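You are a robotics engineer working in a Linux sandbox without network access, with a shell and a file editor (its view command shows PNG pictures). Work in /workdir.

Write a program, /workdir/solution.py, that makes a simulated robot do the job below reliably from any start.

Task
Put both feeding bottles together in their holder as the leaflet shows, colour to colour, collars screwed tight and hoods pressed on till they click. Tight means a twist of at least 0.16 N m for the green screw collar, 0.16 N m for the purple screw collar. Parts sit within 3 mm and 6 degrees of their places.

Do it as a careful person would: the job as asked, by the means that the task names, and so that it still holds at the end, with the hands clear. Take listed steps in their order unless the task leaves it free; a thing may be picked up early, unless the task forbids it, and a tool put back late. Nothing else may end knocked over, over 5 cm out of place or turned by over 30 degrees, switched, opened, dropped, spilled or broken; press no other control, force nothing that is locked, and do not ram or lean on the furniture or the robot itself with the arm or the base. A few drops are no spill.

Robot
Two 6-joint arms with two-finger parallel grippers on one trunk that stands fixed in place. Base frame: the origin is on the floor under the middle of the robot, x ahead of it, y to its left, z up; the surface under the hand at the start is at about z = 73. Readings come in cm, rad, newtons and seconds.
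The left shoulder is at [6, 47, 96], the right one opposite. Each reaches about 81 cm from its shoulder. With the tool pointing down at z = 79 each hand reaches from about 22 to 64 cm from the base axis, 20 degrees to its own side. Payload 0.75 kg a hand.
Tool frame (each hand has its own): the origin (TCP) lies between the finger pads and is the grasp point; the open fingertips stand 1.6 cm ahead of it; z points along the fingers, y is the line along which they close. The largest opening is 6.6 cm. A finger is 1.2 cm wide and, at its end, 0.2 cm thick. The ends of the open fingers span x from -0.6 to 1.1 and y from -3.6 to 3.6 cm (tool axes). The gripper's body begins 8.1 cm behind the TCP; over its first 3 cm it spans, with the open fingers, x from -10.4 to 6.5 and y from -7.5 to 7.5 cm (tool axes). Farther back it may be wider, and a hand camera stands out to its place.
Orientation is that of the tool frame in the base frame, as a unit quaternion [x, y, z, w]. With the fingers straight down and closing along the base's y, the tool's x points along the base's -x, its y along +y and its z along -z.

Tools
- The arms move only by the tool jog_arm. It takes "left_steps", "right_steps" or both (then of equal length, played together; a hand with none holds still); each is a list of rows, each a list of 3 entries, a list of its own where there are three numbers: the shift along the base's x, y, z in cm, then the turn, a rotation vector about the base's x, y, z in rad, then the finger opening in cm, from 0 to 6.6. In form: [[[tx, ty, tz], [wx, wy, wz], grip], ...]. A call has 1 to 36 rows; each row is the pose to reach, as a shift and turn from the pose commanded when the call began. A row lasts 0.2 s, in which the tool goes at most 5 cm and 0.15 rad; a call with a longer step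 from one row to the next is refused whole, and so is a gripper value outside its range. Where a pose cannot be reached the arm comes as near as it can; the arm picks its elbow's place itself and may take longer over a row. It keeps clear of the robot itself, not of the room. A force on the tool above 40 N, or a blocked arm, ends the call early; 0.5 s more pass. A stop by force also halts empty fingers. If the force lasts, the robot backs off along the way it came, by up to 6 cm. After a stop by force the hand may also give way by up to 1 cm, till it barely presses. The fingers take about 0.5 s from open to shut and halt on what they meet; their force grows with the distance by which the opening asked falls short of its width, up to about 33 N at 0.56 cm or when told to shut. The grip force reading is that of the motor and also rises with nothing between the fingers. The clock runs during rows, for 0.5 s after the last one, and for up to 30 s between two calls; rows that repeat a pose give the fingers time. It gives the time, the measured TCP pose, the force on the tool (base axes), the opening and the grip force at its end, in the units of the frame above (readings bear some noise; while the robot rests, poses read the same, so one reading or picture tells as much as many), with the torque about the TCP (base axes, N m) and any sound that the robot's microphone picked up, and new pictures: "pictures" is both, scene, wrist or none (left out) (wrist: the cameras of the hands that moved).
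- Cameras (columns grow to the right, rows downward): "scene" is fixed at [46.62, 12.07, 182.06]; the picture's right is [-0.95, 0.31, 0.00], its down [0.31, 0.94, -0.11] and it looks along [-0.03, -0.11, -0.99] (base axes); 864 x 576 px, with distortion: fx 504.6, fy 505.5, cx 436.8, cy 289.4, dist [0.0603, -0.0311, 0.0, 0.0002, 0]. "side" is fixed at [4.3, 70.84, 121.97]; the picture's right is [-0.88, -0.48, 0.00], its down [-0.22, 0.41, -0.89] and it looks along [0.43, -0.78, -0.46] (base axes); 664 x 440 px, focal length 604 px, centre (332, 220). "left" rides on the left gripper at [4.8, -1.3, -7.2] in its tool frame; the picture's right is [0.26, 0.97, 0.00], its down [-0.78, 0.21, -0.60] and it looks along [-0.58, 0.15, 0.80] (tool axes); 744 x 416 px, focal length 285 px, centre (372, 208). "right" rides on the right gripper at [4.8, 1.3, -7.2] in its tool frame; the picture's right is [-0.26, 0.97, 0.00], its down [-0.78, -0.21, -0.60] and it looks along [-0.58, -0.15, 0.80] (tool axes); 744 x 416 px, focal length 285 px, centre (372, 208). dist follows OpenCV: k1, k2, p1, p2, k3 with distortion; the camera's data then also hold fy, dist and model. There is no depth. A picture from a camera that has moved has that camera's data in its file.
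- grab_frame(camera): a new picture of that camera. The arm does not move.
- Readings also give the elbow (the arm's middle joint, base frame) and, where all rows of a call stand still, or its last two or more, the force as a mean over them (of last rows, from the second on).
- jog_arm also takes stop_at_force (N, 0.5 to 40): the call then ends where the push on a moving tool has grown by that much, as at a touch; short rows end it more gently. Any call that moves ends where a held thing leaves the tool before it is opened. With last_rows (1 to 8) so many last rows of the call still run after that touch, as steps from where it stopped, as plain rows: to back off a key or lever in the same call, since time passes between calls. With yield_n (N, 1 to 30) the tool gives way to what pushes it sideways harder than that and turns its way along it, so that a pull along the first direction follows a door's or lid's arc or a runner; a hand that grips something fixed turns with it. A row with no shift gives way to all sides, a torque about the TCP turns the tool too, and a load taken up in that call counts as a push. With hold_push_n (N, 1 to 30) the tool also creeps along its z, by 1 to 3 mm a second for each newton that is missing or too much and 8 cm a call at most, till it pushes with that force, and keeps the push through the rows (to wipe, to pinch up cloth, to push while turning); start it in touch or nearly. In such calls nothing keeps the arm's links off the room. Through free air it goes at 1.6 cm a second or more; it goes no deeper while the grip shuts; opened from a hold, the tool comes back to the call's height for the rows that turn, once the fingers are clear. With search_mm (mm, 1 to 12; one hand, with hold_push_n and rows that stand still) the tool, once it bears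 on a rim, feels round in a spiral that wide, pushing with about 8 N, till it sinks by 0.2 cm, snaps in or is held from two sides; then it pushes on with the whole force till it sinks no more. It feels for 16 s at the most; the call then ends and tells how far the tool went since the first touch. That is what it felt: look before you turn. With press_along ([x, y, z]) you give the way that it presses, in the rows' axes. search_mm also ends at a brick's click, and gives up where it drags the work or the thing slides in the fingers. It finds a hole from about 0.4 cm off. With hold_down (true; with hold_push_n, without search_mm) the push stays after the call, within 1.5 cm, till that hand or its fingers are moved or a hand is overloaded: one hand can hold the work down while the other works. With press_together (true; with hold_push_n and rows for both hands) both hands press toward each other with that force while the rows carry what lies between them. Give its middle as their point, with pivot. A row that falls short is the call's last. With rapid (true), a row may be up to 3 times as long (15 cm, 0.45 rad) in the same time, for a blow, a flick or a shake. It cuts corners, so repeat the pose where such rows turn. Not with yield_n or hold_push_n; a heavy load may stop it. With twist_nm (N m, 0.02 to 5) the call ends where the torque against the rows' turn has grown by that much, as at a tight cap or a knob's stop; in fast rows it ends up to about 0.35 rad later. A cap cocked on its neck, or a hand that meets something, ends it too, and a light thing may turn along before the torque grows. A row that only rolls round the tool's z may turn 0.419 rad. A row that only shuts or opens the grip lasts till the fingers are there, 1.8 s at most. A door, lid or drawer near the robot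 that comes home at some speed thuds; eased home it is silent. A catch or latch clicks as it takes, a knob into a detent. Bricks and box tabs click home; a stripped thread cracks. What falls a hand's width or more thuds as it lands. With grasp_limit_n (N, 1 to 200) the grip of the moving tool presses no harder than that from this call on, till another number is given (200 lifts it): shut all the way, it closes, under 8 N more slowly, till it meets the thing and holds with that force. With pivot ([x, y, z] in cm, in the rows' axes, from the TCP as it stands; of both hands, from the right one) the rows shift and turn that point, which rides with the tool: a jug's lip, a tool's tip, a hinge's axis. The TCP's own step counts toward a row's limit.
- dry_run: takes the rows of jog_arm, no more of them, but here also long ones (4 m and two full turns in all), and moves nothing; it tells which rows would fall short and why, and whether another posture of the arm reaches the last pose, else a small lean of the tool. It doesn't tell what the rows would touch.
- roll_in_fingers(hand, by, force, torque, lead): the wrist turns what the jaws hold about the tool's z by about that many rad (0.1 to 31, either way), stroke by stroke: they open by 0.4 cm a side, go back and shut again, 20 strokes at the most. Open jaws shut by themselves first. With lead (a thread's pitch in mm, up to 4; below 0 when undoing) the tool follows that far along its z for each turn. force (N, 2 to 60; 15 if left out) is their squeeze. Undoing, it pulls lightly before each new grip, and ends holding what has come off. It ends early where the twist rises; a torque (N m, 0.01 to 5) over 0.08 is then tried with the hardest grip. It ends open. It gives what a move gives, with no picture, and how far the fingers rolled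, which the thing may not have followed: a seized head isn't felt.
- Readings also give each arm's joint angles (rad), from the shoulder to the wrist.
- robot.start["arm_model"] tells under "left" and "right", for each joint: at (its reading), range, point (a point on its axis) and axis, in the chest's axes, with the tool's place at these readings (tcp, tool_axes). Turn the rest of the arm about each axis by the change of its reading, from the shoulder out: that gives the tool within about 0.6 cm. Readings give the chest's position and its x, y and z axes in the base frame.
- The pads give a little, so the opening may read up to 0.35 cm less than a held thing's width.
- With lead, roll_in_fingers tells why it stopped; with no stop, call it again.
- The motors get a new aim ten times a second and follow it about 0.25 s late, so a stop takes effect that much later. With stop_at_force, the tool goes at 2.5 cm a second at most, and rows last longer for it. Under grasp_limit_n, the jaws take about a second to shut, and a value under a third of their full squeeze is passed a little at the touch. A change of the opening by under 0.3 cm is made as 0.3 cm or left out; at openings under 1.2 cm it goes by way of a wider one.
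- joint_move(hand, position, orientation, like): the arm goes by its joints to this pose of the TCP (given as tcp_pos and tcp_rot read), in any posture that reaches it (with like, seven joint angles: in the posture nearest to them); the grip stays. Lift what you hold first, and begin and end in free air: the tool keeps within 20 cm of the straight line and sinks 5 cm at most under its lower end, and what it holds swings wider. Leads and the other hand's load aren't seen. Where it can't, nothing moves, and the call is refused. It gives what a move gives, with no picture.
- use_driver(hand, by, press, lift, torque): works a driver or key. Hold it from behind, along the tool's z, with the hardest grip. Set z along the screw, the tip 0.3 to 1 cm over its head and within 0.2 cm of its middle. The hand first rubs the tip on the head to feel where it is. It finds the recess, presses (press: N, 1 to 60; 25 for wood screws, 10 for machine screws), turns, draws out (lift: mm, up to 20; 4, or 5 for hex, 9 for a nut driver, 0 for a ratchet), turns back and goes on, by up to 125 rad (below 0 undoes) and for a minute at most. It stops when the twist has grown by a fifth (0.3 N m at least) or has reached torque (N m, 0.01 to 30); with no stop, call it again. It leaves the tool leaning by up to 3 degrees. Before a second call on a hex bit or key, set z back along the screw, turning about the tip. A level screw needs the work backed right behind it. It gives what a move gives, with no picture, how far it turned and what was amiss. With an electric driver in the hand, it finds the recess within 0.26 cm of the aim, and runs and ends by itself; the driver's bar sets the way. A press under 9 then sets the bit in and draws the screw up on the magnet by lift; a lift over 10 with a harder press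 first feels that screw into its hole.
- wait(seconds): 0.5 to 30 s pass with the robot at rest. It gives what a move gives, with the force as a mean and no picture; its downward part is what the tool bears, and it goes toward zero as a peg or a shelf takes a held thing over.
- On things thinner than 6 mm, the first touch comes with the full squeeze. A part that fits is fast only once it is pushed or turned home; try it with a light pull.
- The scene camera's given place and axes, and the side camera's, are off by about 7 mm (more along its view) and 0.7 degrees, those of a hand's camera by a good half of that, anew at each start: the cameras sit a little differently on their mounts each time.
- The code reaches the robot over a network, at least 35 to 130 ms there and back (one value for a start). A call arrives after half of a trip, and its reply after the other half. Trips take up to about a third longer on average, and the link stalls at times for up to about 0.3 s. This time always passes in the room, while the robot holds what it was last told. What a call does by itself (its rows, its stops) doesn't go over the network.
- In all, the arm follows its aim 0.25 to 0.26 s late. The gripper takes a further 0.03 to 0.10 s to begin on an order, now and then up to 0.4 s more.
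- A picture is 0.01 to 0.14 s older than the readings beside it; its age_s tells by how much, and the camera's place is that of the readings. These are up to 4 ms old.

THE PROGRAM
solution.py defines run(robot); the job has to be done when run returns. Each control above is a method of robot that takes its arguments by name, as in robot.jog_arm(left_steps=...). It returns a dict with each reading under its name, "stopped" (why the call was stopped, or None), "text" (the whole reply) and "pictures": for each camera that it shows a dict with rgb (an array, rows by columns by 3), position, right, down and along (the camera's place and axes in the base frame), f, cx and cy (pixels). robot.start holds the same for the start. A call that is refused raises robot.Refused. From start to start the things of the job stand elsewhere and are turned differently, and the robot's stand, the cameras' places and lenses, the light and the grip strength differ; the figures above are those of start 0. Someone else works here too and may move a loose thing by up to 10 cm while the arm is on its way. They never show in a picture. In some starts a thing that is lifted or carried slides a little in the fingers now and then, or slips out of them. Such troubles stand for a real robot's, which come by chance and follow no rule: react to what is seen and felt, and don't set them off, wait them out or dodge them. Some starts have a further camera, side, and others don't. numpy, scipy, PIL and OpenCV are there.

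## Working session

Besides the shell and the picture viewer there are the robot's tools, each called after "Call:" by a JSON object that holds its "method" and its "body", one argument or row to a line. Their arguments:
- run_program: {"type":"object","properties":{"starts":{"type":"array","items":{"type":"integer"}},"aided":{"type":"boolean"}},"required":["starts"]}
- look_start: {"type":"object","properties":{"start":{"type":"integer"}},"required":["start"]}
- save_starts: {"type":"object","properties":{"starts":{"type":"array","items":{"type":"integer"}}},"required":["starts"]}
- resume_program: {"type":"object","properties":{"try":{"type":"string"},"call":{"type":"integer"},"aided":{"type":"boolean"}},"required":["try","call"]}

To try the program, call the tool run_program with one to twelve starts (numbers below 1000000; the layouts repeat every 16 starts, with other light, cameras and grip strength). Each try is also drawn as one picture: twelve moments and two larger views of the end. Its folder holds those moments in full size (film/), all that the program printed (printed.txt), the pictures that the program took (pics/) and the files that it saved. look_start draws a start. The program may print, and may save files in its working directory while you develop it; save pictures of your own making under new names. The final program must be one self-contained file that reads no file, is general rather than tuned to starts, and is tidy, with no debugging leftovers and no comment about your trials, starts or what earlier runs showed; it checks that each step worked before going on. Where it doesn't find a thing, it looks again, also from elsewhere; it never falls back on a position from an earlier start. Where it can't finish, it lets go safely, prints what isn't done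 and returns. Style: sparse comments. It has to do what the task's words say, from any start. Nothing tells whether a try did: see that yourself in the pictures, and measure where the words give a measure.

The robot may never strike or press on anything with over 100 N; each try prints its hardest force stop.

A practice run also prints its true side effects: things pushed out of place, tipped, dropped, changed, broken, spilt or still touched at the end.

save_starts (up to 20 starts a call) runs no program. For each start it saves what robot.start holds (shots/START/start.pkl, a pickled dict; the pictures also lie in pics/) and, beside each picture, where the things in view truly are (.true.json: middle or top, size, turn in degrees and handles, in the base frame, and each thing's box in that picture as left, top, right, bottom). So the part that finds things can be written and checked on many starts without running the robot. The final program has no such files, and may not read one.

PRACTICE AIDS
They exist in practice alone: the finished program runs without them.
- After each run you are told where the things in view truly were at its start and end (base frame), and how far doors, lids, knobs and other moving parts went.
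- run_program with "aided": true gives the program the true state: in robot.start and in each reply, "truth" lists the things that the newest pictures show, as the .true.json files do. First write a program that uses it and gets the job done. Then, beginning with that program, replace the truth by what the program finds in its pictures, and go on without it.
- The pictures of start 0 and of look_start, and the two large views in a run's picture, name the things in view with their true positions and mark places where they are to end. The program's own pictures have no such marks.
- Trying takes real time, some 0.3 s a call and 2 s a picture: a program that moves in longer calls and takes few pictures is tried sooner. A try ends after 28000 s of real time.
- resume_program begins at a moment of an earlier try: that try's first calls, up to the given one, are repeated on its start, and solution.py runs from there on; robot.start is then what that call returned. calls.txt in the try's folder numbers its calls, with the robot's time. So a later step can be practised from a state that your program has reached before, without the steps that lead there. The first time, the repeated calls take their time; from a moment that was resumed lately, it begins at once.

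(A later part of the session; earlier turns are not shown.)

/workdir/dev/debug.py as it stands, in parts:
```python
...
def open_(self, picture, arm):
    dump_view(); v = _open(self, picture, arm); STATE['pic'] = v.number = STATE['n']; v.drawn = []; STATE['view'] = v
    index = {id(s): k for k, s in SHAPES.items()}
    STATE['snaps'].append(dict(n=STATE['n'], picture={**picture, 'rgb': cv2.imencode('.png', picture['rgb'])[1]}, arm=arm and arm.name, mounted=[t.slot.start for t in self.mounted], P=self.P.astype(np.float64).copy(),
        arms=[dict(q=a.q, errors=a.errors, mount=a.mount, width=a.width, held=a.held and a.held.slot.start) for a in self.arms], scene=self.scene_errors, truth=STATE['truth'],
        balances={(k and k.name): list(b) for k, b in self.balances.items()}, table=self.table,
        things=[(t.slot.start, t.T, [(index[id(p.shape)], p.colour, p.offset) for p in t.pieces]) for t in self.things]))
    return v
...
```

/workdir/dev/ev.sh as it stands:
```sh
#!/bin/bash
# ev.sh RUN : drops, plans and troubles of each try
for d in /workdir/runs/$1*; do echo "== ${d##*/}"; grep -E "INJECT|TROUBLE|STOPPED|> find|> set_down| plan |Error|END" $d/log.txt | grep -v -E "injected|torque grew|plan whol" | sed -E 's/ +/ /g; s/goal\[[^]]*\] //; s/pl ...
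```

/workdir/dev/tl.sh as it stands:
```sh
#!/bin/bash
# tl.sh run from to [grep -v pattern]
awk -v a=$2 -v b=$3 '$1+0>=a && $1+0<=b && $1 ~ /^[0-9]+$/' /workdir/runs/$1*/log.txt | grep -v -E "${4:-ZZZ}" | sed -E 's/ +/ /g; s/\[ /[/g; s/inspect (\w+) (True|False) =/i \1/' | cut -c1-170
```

Call:
{"method": "run_program", "body": {
  "starts": [7,13,21],
  "aided": true
}}

```text
start 7: the program ran to its end; ended at 557 s after 381 calls; force stops 0; side effects: none; picture: runs/033_start7/film.png
truly, at the start (base frame, cm): twin bottle holder middle [50.6, -10.2, 74.8], turned -92.0 degrees; green banded bottle middle [58.1, 13.3, 79.2], turned -92.0 degrees; blue vent tube middle [38.4, 30.7, 77.4], turned 96.0 degrees; amber teat middle [54.3, 20.8, 75.8], turned 8.0 degrees; purple banded bottle middle [54.7, -49.2, 79.2], turned 85.0 degrees; blue vent tube middle [55.6, -31.4, 78.2], turned 40.0 degrees; amber teat middle [33.5, -26.5, 75.0], turned 142.0 degrees; green screw collar middle [37.1, 14.1, 74.8], turned -14.0 degrees; green teat hood middle [52.0, 31.1, 75.1], turned -134.0 degrees; purple screw collar middle [65.9, -45.6, 74.3], turned -141.0 degrees; purple teat hood middle [34.4, -37.1, 75.1], turned -41.0 degrees; purple bottle board middle [49.5, -41.0, 74.9], turned -90.0 degrees; green bottle board middle [49.3, 15.1, 74.9], turned -94.0 degrees
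truly, at the end (base frame, cm): twin bottle holder middle [44.0, -7.2, 74.8], turned -48.0 degrees; green banded bottle middle [40.7, -3.6, 79.5], turned -80.0 degrees; blue vent tube middle [38.4, 30.7, 77.4], turned 96.0 degrees; amber teat middle [54.3, 20.8, 75.8], turned 8.0 degrees; purple banded bottle middle [48.7, -25.4, 78.4], turned 40.0 degrees; blue vent tube middle [55.6, -31.4, 78.2], turned 40.0 degrees; amber teat middle [33.5, -26.5, 75.0], turned 142.0 degrees; green screw collar middle [37.1, 14.1, 74.8], turned -14.0 degrees; green teat hood middle [48.3, 31.9, 75.1], turned -135.0 degrees; purple screw collar middle [65.9, -45.6, 74.3], turned -141.0 degrees; purple teat hood middle [34.4, -37.1, 75.1], turned -41.0 degrees; purple bottle board middle [49.5, -41.0, 74.9], turned -90.0 degrees
Stopped because the purple bottle does not go into its place. Not done: bottle of the purple bottle, vent of the green bottle, vent of the purple bottle, teat of the green bottle, teat of the purple bottle, collar of the green bottle, collar of the purple bottle, hood of the green bottle, hood of the purple bottle

start 13: the program ran to its end; ended at 579 s after 351 calls; force stops 0; side effects: none; picture: runs/033_start13/film.png
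truly, at the start (base frame, cm): twin bottle holder middle [49.5, -4.4, 74.8], turned -114.0 degrees; green banded bottle middle [57.5, 36.7, 78.4], turned -176.0 degrees; blue vent tube middle [57.4, 24.0, 78.2], turned -141.0 degrees; amber teat middle [38.9, 15.2, 75.8], turned 121.0 degrees; purple banded bottle middle [61.5, -38.3, 79.2], turned 151.0 degrees; blue vent tube middle [34.5, -28.6, 77.4], turned 149.0 degrees; amber teat middle [61.9, -49.7, 75.0], turned -4.0 degrees; green screw collar middle [49.9, 28.2, 75.1], turned -52.0 degrees; green teat hood middle [39.0, 33.2, 75.6], turned -145.0 degrees; purple screw collar middle [55.1, -33.2, 75.1], turned 104.0 degrees; purple teat hood middle [34.1, -38.3, 75.1], turned 67.0 degrees; purple bottle board middle [55.2, -31.9, 74.9], turned -120.0 degrees; green bottle board middle [48.5, 22.0, 74.9], turned -90.0 degrees
truly, at the end (base frame, cm): twin bottle holder middle [42.2, 0.2, 74.8], turned -93.0 degrees; green banded bottle middle [42.4, 5.0, 79.5], turned -78.0 degrees; blue vent tube middle [57.4, 24.0, 78.2], turned -141.0 degrees; amber teat middle [38.9, 15.2, 75.8], turned 121.0 degrees; purple banded bottle middle [60.8, -55.0, 75.5], turned 92.0 degrees; blue vent tube middle [34.5, -28.6, 77.4], turned 149.0 degrees; amber teat middle [61.9, -49.7, 75.0], turned -4.0 degrees; green screw collar middle [49.9, 28.2, 75.1], turned -52.0 degrees; green teat hood middle [39.0, 33.2, 75.6], turned -145.0 degrees; purple screw collar middle [55.1, -33.2, 75.1], turned 104.0 degrees; purple teat hood middle [34.1, -38.3, 75.1], turned 67.0 degrees
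Stopped because there is no way to take the purple bottle. Not done: bottle of the purple bottle, vent of the green bottle, vent of the purple bottle, teat of the green bottle, teat of the purple bottle, collar of the green bottle, collar of the purple bottle, hood of the green bottle, hood of the purple bottle

start 21: the program ran to its end; ended at 1159 s after 669 calls; force stops 0; side effects: none; picture: runs/033_start21/film.png
truly, at the start (base frame, cm): twin bottle holder middle [53.1, -10.4, 74.8], turned 118.0 degrees; green banded bottle middle [59.9, 23.7, 79.2], turned -141.0 degrees; blue vent tube middle [56.8, 32.7, 77.4], turned 110.0 degrees; amber teat middle [50.1, 30.8, 75.8], turned 162.0 degrees; purple banded bottle middle [61.0, -44.9, 79.2], turned 136.0 degrees; blue vent tube middle [39.4, -25.9, 77.4], turned 104.0 degrees; amber teat middle [53.5, -30.7, 75.8], turned 96.0 degrees; green screw collar middle [46.1, 19.0, 75.1], turned 2.0 degrees; green teat hood middle [63.6, 33.7, 75.6], turned 81.0 degrees; purple screw collar middle [51.8, -45.3, 75.1], turned -70.0 degrees; purple teat hood middle [70.5, -39.9, 75.1], turned -157.0 degrees; purple bottle board middle [54.5, -36.0, 74.9], turned -90.0 degrees
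truly, at the end (base frame, cm): twin bottle holder middle [47.0, -13.5, 74.8], turned -82.0 degrees; green banded bottle middle [46.3, -8.8, 79.5], turned 68.0 degrees; blue vent tube middle [46.3, -8.8, 82.1], turned -177.0 degrees; amber teat middle [50.1, 30.8, 75.8], turned 162.0 degrees; purple banded bottle middle [47.7, -18.3, 79.5], turned 66.0 degrees; blue vent tube middle [40.8, -71.4, 74.3], turned 128.0 degrees; amber teat middle [53.5, -30.7, 75.8], turned 96.0 degrees; green screw collar middle [46.1, 19.0, 75.1], turned 2.0 degrees; green teat hood middle [63.6, 33.7, 75.6], turned 81.0 degrees; purple screw collar middle [51.8, -45.3, 75.1], turned -70.0 degrees; purple teat hood middle [70.5, -39.9, 75.1], turned -157.0 degrees
Stopped because the blue vent is not to be found. Not done: vent of the purple bottle, teat of the green bottle, teat of the purple bottle, collar of the green bottle, collar of the purple bottle, hood of the green bottle, hood of the purple bottle
```

```bash
cd /workdir; dev/ev.sh 033 1100
```

```text
== 033_start13
 81 drop gbot h 8 went 7.6 tilt 90 z 75.5 88 (3.2 L tip6.3 lean35 tilt0) 205 !green bottle does not go into its place275 drop pbot h 3 went 8.8 tilt 90 z 75.5282 plan pbot whol = 296 !there is no way to take purple bottle300 plan pbot whol = 314 !there is no way to take purple bottle318 plan pbot whol = 332 !there is no way to take purple bottle336 plan pbot whol = 350 !there is no way to take purple bottle351 END cpu 56.198614702 robot time 579.0

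== 033_start21
 59 (2.5 L tip6.3 lean35 tilt0) 78 drop gbot h 14 went 8.5 tilt 90 z 75.5 85 (3.7 L tip6.3 lean40 tilt0) 192 drop pbot h 14 went 11.3 tilt 90 z 75.5197 > find pbot231 (3.6 R tip6.3 lean45 tilt0) 233 > find pbot284 (2.4 R tip6.3 lean30 tilt0) 324 (3.0 L tip7.8 lean40 tilt0) 342 drop bven h 8 went 15.7 tilt 84 z 74.7349 (14.1 L tip7.8 lean85 tilt78) 384 (3.0 L tip7.8 lean40 tilt0) 451 drop bven h 14 went 20.1 tilt 78 z 74.3456 > find bven506 !blue vent is not to be found510 > find bven560 !blue vent is not to be found564 > find bven614 !blue vent is not to be found618 > find bven668 !blue vent is not to be found669 END cpu 114.522404029 robot time 1158.8

== 033_start7
 73 drop gbot h 8 went 7.2 tilt 90 z 75.5 80 (9.7 L tip4.6 lean75 tilt90) 99 (2.7 L tip6.3 lean30 tilt0) 155 drop pbot h 8 went 8.7 tilt 81 z 76.2162 (3.0 R tip6.3 lean35 tilt0) 281 !purple bottle does not go into its place374 > set_down R381 END cpu 50.654598098 robot time 556.7
```

```bash
cd /workdir; dev/tl.sh 033_start7 165 200 "travel|pic|> sink|settle" | sed -E 's/tw\[[^]]*\]//; s/ true / T/' | cut -c1-125 | head -34; echo; dev/tl.sh 033_start13 100 124 "travel|pic|> sink|settle" | sed -E 's/tw\[[^]]*\]//; s/ true / T/' | cut -c1-125 | head -26; python3 dev/t_why.py 033_start13 284 bottle purple | sed 's/np.float64//g; s/array//g'
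```

```text
169 move R = miss [2.21 0.37 -0.29 -0.07 -0.16 -0.03] F2
170 i pbot True 0.61/1.00  at [48.76 -55.37 75.43] tilt 81.7 T[44.8, -51.6, 76.2] 81 err [5.39 3.34 0.05]
172 move R = miss [0.4 0.96 -1.14 0.16 0.13 -0.23] F1
173 jaws R 0 200 = w4.9 at [44.19 -49.31 77.17] F[-1.1 -0.7 1.6] M[0.04 0.04 0.06] q5 2.29 lag 8
174 move R = miss [-2.58 -0.82 0.28 -0.06 0.13 -0.1 ] F-4
175 i pbot True 0.50/0.90  at [48.56 -55.46 78.38] tilt 80.9 T[44.7, -51.6, 79.3] 82 err [5.28 3.03 -0.71]
175 > insert R whol
175 > hover R whol
177 i whol True 0.69/0.61  at [43.31 -6.58 73.02] tilt 0.0 T[43.0, -7.0, 74.8] 0 err [3.09 4.22 -0.28]
177 i pbot True 0.49/0.74  at [37.36 -19.55 83.55] tilt 1.4 T[37.0, -19.7, 89.0] 1 err [3.03 2.7 -0.48]
179 i whol 0.64/0.13  at [43.31 -6.58 73.02] tilt 0.0 T[43.0, -7.0, 74.8] 0 err [3.11 4.23 -0.27]
179 i pbot True 0.64/0.87  at [46.27 -10.78 78.23] tilt 0.3 T[46.0, -11.1, 83.7] 0 err [2.94 3.34 -0.66]
182 move R = miss [0.73 1.08 2.19 0.18 0.04 -0.26] F2
183 i whol 0.76/0.17  at [43.31 -6.58 73.02] tilt 0.0 T[43.0, -7.0, 74.8] 0 err [3.13 4.24 -0.26]
183 i pbot True 0.57/0.84  at [46.45 -10.27 76.88] tilt 0.2 T[46.1, -10.6, 82.3] 0 err [3.48 3.14 -0.18]
192 move R = miss [-0.4 0.23 -0.48 -0.23 0.06 0.11] F1
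193 move R = miss [0.16 0.48 1.35 -0.15 0.06 -0.16] F2
194 move R = miss [0.22 0.36 0.54 -0.2 0.01 -0.02] F1
195 move R = miss [0.23 0.14 0.31 -0.18 0.05 -0.15] F1
196 move R = miss [-0.1 -0.1 -0.4 -0.29 0.31 -0.32] F1
197 move R = miss [0.05 0.34 1.27 -0.12 0.05 0.03] F1
197 < sink R 2.25 = True 
198 i whol True 0.77/0.28  at [43.31 -6.59 73.03] tilt 0.1 T[43.0, -7.0, 74.8] 0 err [3.06 4.08 -0.22]
198 i pbot True 0.44/0.83  at [46.52 -11.09 74.19] tilt 3.8 T[46.1, -10.7, 79.6] 0 err [3.57 -0.41 -0.17]
198 misfit pbot = (0.43 0.05 0.07) 
199 move R = miss [-0.94 -0.45 -1.57 -0.04 0.3 0.27] F-2
200 i whol 0.74/0.17  at [43.3 -6.59 73.03] tilt 0.1 T[43.1, -6.9, 74.8] 0 err [2.02 3.1 -0.22]
200 i pbot True 0.40/0.83  at [46.34 -10.88 76.54] tilt 2.3 T[45.9, -10.5, 81.9] 4 err [4.13 -1.62 0.4 ]

104 move L = miss [-0.14 1.9 -0.58 -0.03 -0.12 -0.21] F2
107 jaws L 0 200 = w4.94 at [55.98 45.67 76.43] F[0.9 0.5 -0.5] M[-0.03 0.02 0. ] q5 2.10 lag -8
108 move L = miss [-4.29 -1.45 -2.77 0.05 0.54 -0.37] F-3
109 i gbot True 0.53/0.92  at [61.31 40.16 78.19] tilt 88.9 T[57.4, 44.3, 78.3] 89 err [-1.46 -5.78 -0.11]
109 > insert L whol
109 > hover L whol
112 i whol True 0.66/0.54  at [41.79 -0.27 73.01] tilt 0.1 T[42.4, 0.2, 74.8] 0 err [-6.08 -4.66 -0.37]
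112 i gbot True 0.42/0.82  at [36.02 -4.42 78.55] tilt 1.0 T[36.6, -4.1, 84.0] 0 err [-6.16 -3.98 -0.53]
114 i whol True 0.60/0.32  at [41.8 -0.27 73.02] tilt 0.1 T[42.4, 0.2, 74.8] 0 err [-6. -4.65 -0.35]
114 i gbot True 0.54/0.87  at [42. 4.65 78.31] tilt 0.5 T[42.5, 5.0, 83.8] 1 err [-4.73 -3.88 -0.87]
117 move L = miss [0.71 0.71 2.19 -0.38 -0.15 -0.08] F1
118 i whol True 0.67/0.32  at [41.8 -0.27 73.02] tilt 0.1 T[42.4, 0.2, 74.8] 0 err [-5.97 -4.66 -0.32]
118 i gbot True 0.46/0.87  at [42.25 4.55 76.91] tilt 0.3 T[42.7, 5.0, 82.4] 2 err [-4.81 -4.46 -0.88]
axis [ 1.    0.02 -0.  ] foot [ 54.41 -55.86  75.62] [('amber teat', ([ 60.96, -50.52,  74.98]))]
left reachable 0
right reachable 62
  tip 4.6 lean 95 world tilt 30 room 0.13 {'table': (0.43), 'amber teat102': (0.02)}
  tip 4.6 lean 95 world tilt 30 room 0.16 {'table': (0.43), 'amber teat102': (0.02)}
  tip 4.6 lean 105 world tilt 33 room 0.26 {'table': (-0.07)}
  tip 4.6 lean 105 world tilt 33 room 0.24 {'table': (-0.07)}
  tip 4.6 lean 125 world tilt 38 room 0.03 {'amber teat102': (-0.14)}
  tip 4.6 lean 85 world tilt 16 room 0.05 {'amber teat102': (-0.14)}
start [inf inf]
```

```bash
cd /workdir; wc -l src/*; ls dev; ls | head -60
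```

```text
   90 src/1_geom.py
  167 src/2_shapes.py
  214 src/3_vision.py
  202 src/4_arm.py
  261 src/5_world.py
  202 src/6_plan.py
  471 src/7_job.py
 1607 total
ba.pkl
ba.py
build.sh
build_drops.sh
build_trainer.sh
cal1.py
cal2.pkl
cal2.py
cal9.py
cals.py
closeups.py
crop.py
debug.py
drops.py
ed.py
err.pkl
errfit.py
errmodel.py
ev.sh
fit0.py
kin0.py
mot0.py
replay.py
resume.py
resume.sh
sheet.py
sum.py
t_bias.py
t_close.py
t_first.py
t_mc.py
t_plan.py
t_prof.py
t_scene.py
t_screw.py
t_shots.py
t_survey.py
t_why.py
tl.sh
trainer.py
util.py
dev
pics
runs
shots
solution.py
src
start0
```

```bash
cd /workdir; cat src/1_geom.py src/2_shapes.py
```

```text
"""Assemble two feeding bottles in their holder.

The scene camera finds the parts. The hand cameras fit their outlines, and one Kalman filter
turns these fits into the parts' poses and the true geometry of both arms. Lengths are in cm.
"""
from collections import namedtuple
from functools import cache

import cv2
import numpy as np
from scipy.spatial.transform import Rotation

TABLE = 73.0
X, Y, Z = np.eye(3)


class Trouble(Exception):
    """A step went wrong and may be tried again."""


# ---------------------------------------------------------------- geometry

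def norm(v):
    return np.linalg.norm(v, axis=-1)


def unit(v):
    return v / (norm(v)[..., None] + 1e-12)


def turn(axis, angle):
    angle = np.asarray(angle, float)
    i, j = (axis + 1) % 3, (axis + 2) % 3
    R = np.zeros(angle.shape + (3, 3))
    R[..., axis, axis] = 1
    R[..., i, i] = R[..., j, j] = np.cos(angle)
    R[..., j, i], R[..., i, j] = np.sin(angle), -np.sin(angle)
    return R


def rot(vector):
    return Rotation.from_rotvec(vector).as_matrix()


def rotvec(R):
    return Rotation.from_matrix(R).as_rotvec()


def pose(R=np.eye(3), p=np.zeros(3)):
    T = np.zeros(np.broadcast_shapes(np.shape(R)[:-2], np.shape(p)[:-1]) + (4, 4))
    T[..., :3, :3], T[..., :3, 3], T[..., 3, 3] = R, p, 1
    return T


def shift(p):
    return pose(p=np.asarray(p, float))


def lift(height):
    return shift(np.multiply.outer(height, Z))


def inverse(T):
    R = np.swapaxes(T[..., :3, :3], -1, -2)
    return pose(R, -(R @ T[..., :3, 3:])[..., 0])


def apply(T, points):
    return np.atleast_2d(points) @ np.swapaxes(T[..., :3, :3], -1, -2) + T[..., None, :3, 3]


def from_twist(x):
    return pose(rot(x[..., 3:]), x[..., :3])


def to_twist(T):
    return np.concatenate([T[..., :3, 3], rotvec(T[..., :3, :3])], -1)


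def difference(A, B):
    return np.concatenate([A[..., :3, 3] - B[..., :3, 3], rotvec((A @ inverse(B))[..., :3, :3])], -1)


def tilt_of(T):
    return np.arccos(np.clip(T[..., 2, 2], -1, 1))


def grid(*axes):
    return [a.ravel() for a in np.meshgrid(*axes, indexing='ij')]


# ---------------------------------------------------------------- shapes

OUTER, INNER, BAND = range(3)
AROUND = (np.arange(64) + 0.5) * 2 * np.pi / 64


class Lathe:
    """A turned shape. Its (radius, height) profile runs from the underside up the outside."""

    def __init__(self, profile, creases=(), bands=()):
        self.profile = np.array(profile, float)
        self.edges = np.diff(self.profile, axis=0)
        self.normals = unit(self.edges[:, ::-1] * [1, -1])
        self.convex = (self.normals[:-1] * self.edges[1:]).sum(1) < 0
        self.creased = np.isin(np.arange(1, len(self.edges)), creases)
        self.bands = np.reshape(bands, (-1, 3))
        self.radius, self.low, self.high = self.profile[:, 0].max(), self.profile[:, 1].min(), self.profile[:, 1].max()
        counts = np.ceil(norm(self.edges) / 0.2).astype(int)
        self.owner = np.repeat(np.arange(len(counts)), counts)
        share = np.concatenate([(np.arange(n) + 0.5) / n for n in counts])
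        self.samples = self.profile[self.owner] + share[:, None] * self.edges[self.owner]
        self.spacing = (norm(self.edges) / counts)[self.owner]

    def blocks(self, points, rays, near=0.0):
        (r, z), (dr, dz) = self.profile[:-1].T, self.edges.T
        dz = np.where(abs(dz) < 1e-3, 1e-3, dz)
        a0, a1 = r + dr / dz * (points[:, 2:] - z), dr / dz * rays[:, 2:]
        a = (rays[:, :2] ** 2).sum(1)[:, None] - a1 ** 2 + 1e-12
        b = (points[:, :2] * rays[:, :2]).sum(1)[:, None] - a0 * a1
        gap = b * b - a * ((points[:, :2] ** 2).sum(1)[:, None] - a0 ** 2)
        t = (np.multiply.outer([1, -1], np.sqrt(np.maximum(gap, 0))) - b) / a
        along = (points[:, 2:] + t * rays[:, 2:] - z) / dz
        return ((gap > 0) & (t > near) & (along >= 0) & (along <= 1)).any((0, 2))

    def outline(self, eye):
        """Edge points seen from the eye, the stretch of edge at each, outward normals and roles."""
        def table(*columns):
            return np.stack(np.broadcast_arrays(*columns), 1)

        away, arc = norm(eye[:2]) + 1e-9, AROUND[1] - AROUND[0]
        level = (self.normals * (self.profile[:-1] - [0, eye[2]])).sum(1)
        facing = self.normals[:, :1] * away * np.cos(AROUND) > level[:, None]
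        crease = facing[:-1] & facing[1:] & self.creased[:, None]
        i, k = np.nonzero((facing[:-1] != facing[1:]) & self.convex[:, None] | crease)
        rows = [table(*self.profile[i + 1].T, AROUND[k], *unit(self.normals[i] + self.normals[i + 1]).T,
                      0, 0, self.profile[i + 1, 0] * arc, crease[i, k] * INNER)]
        grazing = (level / np.maximum(self.normals[:, 0] * away, 1e-9))[self.owner]
        m = abs(grazing) < 1
        for side in (1, -1):
            rows.append(table(*self.samples[m].T, side * np.arccos(grazing[m]), *self.normals[self.owner[m]].T,
                              *(unit(self.edges[self.owner[m]]).T * self.spacing[m]), 0, OUTER))
        for r, z, up in self.bands:
            rows.append(table(r + 0.03, z, AROUND[away * np.cos(AROUND) > 1.5 * r], 0.02, up, 0, 0, r * arc, BAND))
        r, z, angle, nr, nz, tr, tz, ta, roles = np.concatenate(rows).T
        R = turn(2, angle + np.arctan2(eye[1], eye[0]))
        points, normals, tangents = ((R @ table(*v)[..., None])[..., 0] for v in ((r, 0, z), (nr, 0, nz), (tr, ta, tz)))
        rays = unit(eye - points)
        roles[(roles == OUTER) & self.blocks(points + 0.07 * normals, -rays)] = INNER
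        seen = ~self.blocks(points + 0.02 * normals, rays)
        return points[seen], tangents[seen], normals[seen], roles[seen]

    def distance(self, points):
        r, z = norm(points[..., :2]), points[..., 2]
        beyond = np.stack([r - self.radius, np.maximum(self.low - z, z - self.high)], -1)
        return norm(np.maximum(beyond, 0)) + np.minimum(beyond.max(-1), 0)

    def skin(self):
        z, angle = grid(np.linspace(self.low, self.high, 4), AROUND[::8])
        return np.c_[self.radius * np.cos(angle), self.radius * np.sin(angle), z]


class Slab:
    """A flat block. Edges that face the eye show at the height front, the others at its top."""

    def __init__(self, length, width, high, front, low=0.0):
        self.half, self.low, self.high, self.front = np.array([length, width, 0]) / 2, low, high, front
        self.radius = norm(self.half)
        self.normals = np.repeat([X, Y, -X, -Y], 40, axis=0)
        self.tangents = np.cross(Z, self.normals) * (2 * self.half - 1) / 40
        self.points = self.normals * self.half + self.tangents * np.tile(np.arange(40) - 19.5, 4)[:, None]

    def blocks(self, points, rays, near=0.0):
        t = (self.high - points[:, 2]) / (rays[:, 2] + 1e-9)
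        return (t > near + 0.5) & (abs(points + t[:, None] * rays) < self.half)[:, :2].all(1)

    def outline(self, eye):
        heights = np.where((self.normals * (eye - self.points)).sum(1) > 0, self.front, self.high)
        return self.points + heights[:, None] * Z, self.tangents, self.normals, np.full(160, OUTER)

    def distance(self, points):
        beyond = abs(points - Z * (self.low + self.high) / 2) - self.half - Z * (self.high - self.low) / 2
        return norm(np.maximum(beyond, 0)) + np.minimum(beyond.max(-1), 0)

    def skin(self):
        return np.r_[self.points[::4] + self.low * Z, self.points[2::4] + self.high * Z]


SHAPES = {
    'bottle': Lathe([(0, 0), (2.45, 0.05), (2.5, 8.37), (2.04, 9.16), (1.97, 10.8), (1.72, 10.8), (1.7, 9.2), (0, 9.2)],
                    creases=(4,), bands=[(2.5, 0.36, -1), (2.5, 1.13, 1), (2.5, 7.15, -1), (2.5, 8.15, 1)]),
    'vent': Lathe([(0, 0), (0.41, 0), (0.41, 6.6), (1.47, 6.6), (1.62, 7.2), (1.95, 7.2), (1.95, 7.45), (0.58, 7.45),
                   (0.58, 8.8), (0, 8.8)], creases=(8,)),
    'teat': Lathe([(0, 0), (1.925, 0), (1.925, 0.22), (1.48, 0.22), (1.42, 1.44), (1.185, 1.94), (0.81, 2.25), (0.54, 2.44),
                   (0.61, 3.33), (0.51, 3.76), (0.28, 3.94), (0, 4)]),
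    'collar': Lathe([(1.55, 2.0), (2.1, 2.0), (2.1, 0), (2.51, 0), (2.52, 1.96), (2.05, 1.96), (2.05, 2.52), (1.85, 2.65),
                     (1.55, 2.65), (1.55, 2.0)], creases=(2, 8)),
    'hood': Lathe([(0, 4), (1.4, 3.7), (2.15, 1.9), (2.15, 0), (2.47, 0), (2.48, 2.09), (1.54, 3.93), (0.92, 4.24),
                   (0, 4.27)], creases=(3, 5, 6)),
    'ring': Lathe([(0, 1), (3.1, 1), (3.1, 3.5), (2.85, 3.5), (2.58, 3.22), (2.58, 1), (0, 1)], creases=(5,)),
    'peg': Lathe([(0, 0.8), (1, 0.8), (1, 3.8), (0.5, 3.8), (0.5, 1), (0, 1)]),
    'plate': Slab(18.95, 8.47, 0.9, 0.45),
    'board': Slab(20, 21, 0.71, 0.25),
    'card': Slab(29.7, 42, 0, 0, low=-0.3),
    'prop': Slab(19.3, 42, 6, 0),
    'stand': Slab(45, 130, 85, 0),
}
RINGS = {'green': -4.8 * X, 'purple': 4.8 * X}
CARD = pose(turn(1, -1.08), [7.0, 0, 13.3])
RESTS = {'bottle': (0, 90, 180), 'vent': (0, 78), 'teat': (0, 111), 'collar': (0, 90, 180), 'hood': (0, 90, 114, 180)}
SEEDS = {'leaflet': (['white'], 13, 9), 'holder': (['green', 'purple', 'white'], 2, 4), 'board': (['bamboo'], 0.8, 6),
         'bottle': (['white'], 5, 2), 'vent': ([None], 6, 1.5), 'teat': ([None], 2, 1.2), 'collar': ([None], 2, 1.8),
         'hood': ([None], 2, 1.8)}
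LOOSE = {'part': np.array([1, 1, 0.5, 0.15, 0.15, 0.15]), 'leaflet': np.array([5, 5, 0.2, 0.02, 0.02, 0.2]),
         'holder': np.array([2, 2, 0.02, 0.002, 0.002, 0.2]), 'board': np.array([2, 2, 0.02, 0.002, 0.002, 0.2])}

Piece = namedtuple('Piece', 'shape colour offset')


class Thing:
    """A rigid thing made of pieces. T is its pose; None while its place is unknown."""

    def __init__(self, kind, colour, pieces=None):
        self.kind, self.colour = kind, colour
        self.pieces = pieces or [Piece(SHAPES[kind], colour, pose())]
        self.middle = apply(self.pieces[0].offset, Z * self.pieces[0].shape.high * (0.8 if kind == 'vent' else 0.5))[0]
        self.size = min(self.pieces[0].shape.radius, 8)
        self.T, self.slot = None, None

    def __str__(self):
        return f'{self.colour} {self.kind}'

    def centre(self, T=None):
        return apply(self.T if T is None else T, self.middle)[..., 0, :]

    def moved(self, T, twist):
        centre = self.centre(T)
        return shift(centre) @ from_twist(twist) @ shift(-centre) @ T

    def squash(self, direction, share):
        local = direction @ self.T[:3, :3]
        self.pieces[0] = self.pieces[0]._replace(offset=pose(np.eye(3) - (1 - share) * np.outer(local, local)))

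    def underside(self, T):
        r, z = self.pieces[0].shape.profile.T
        return T[2, 3] + (z * T[2, 2] - r * norm(T[:2, 2])).min()

    def resting(self, point, tilt, yaw, ground):
        T = pose(turn(2, yaw) @ turn(1, tilt))
        return shift([*(point - self.centre(T))[:2], ground - (self.underside(T) if self.kind in RESTS else 0)]) @ T

    def distance(self, points):
        return np.min([piece.shape.distance(apply(inverse(self.T @ piece.offset), points)) for piece in self.pieces], 0)

    def skin(self):
        return np.concatenate([apply(piece.offset, piece.shape.skin()) for piece in self.pieces])
```

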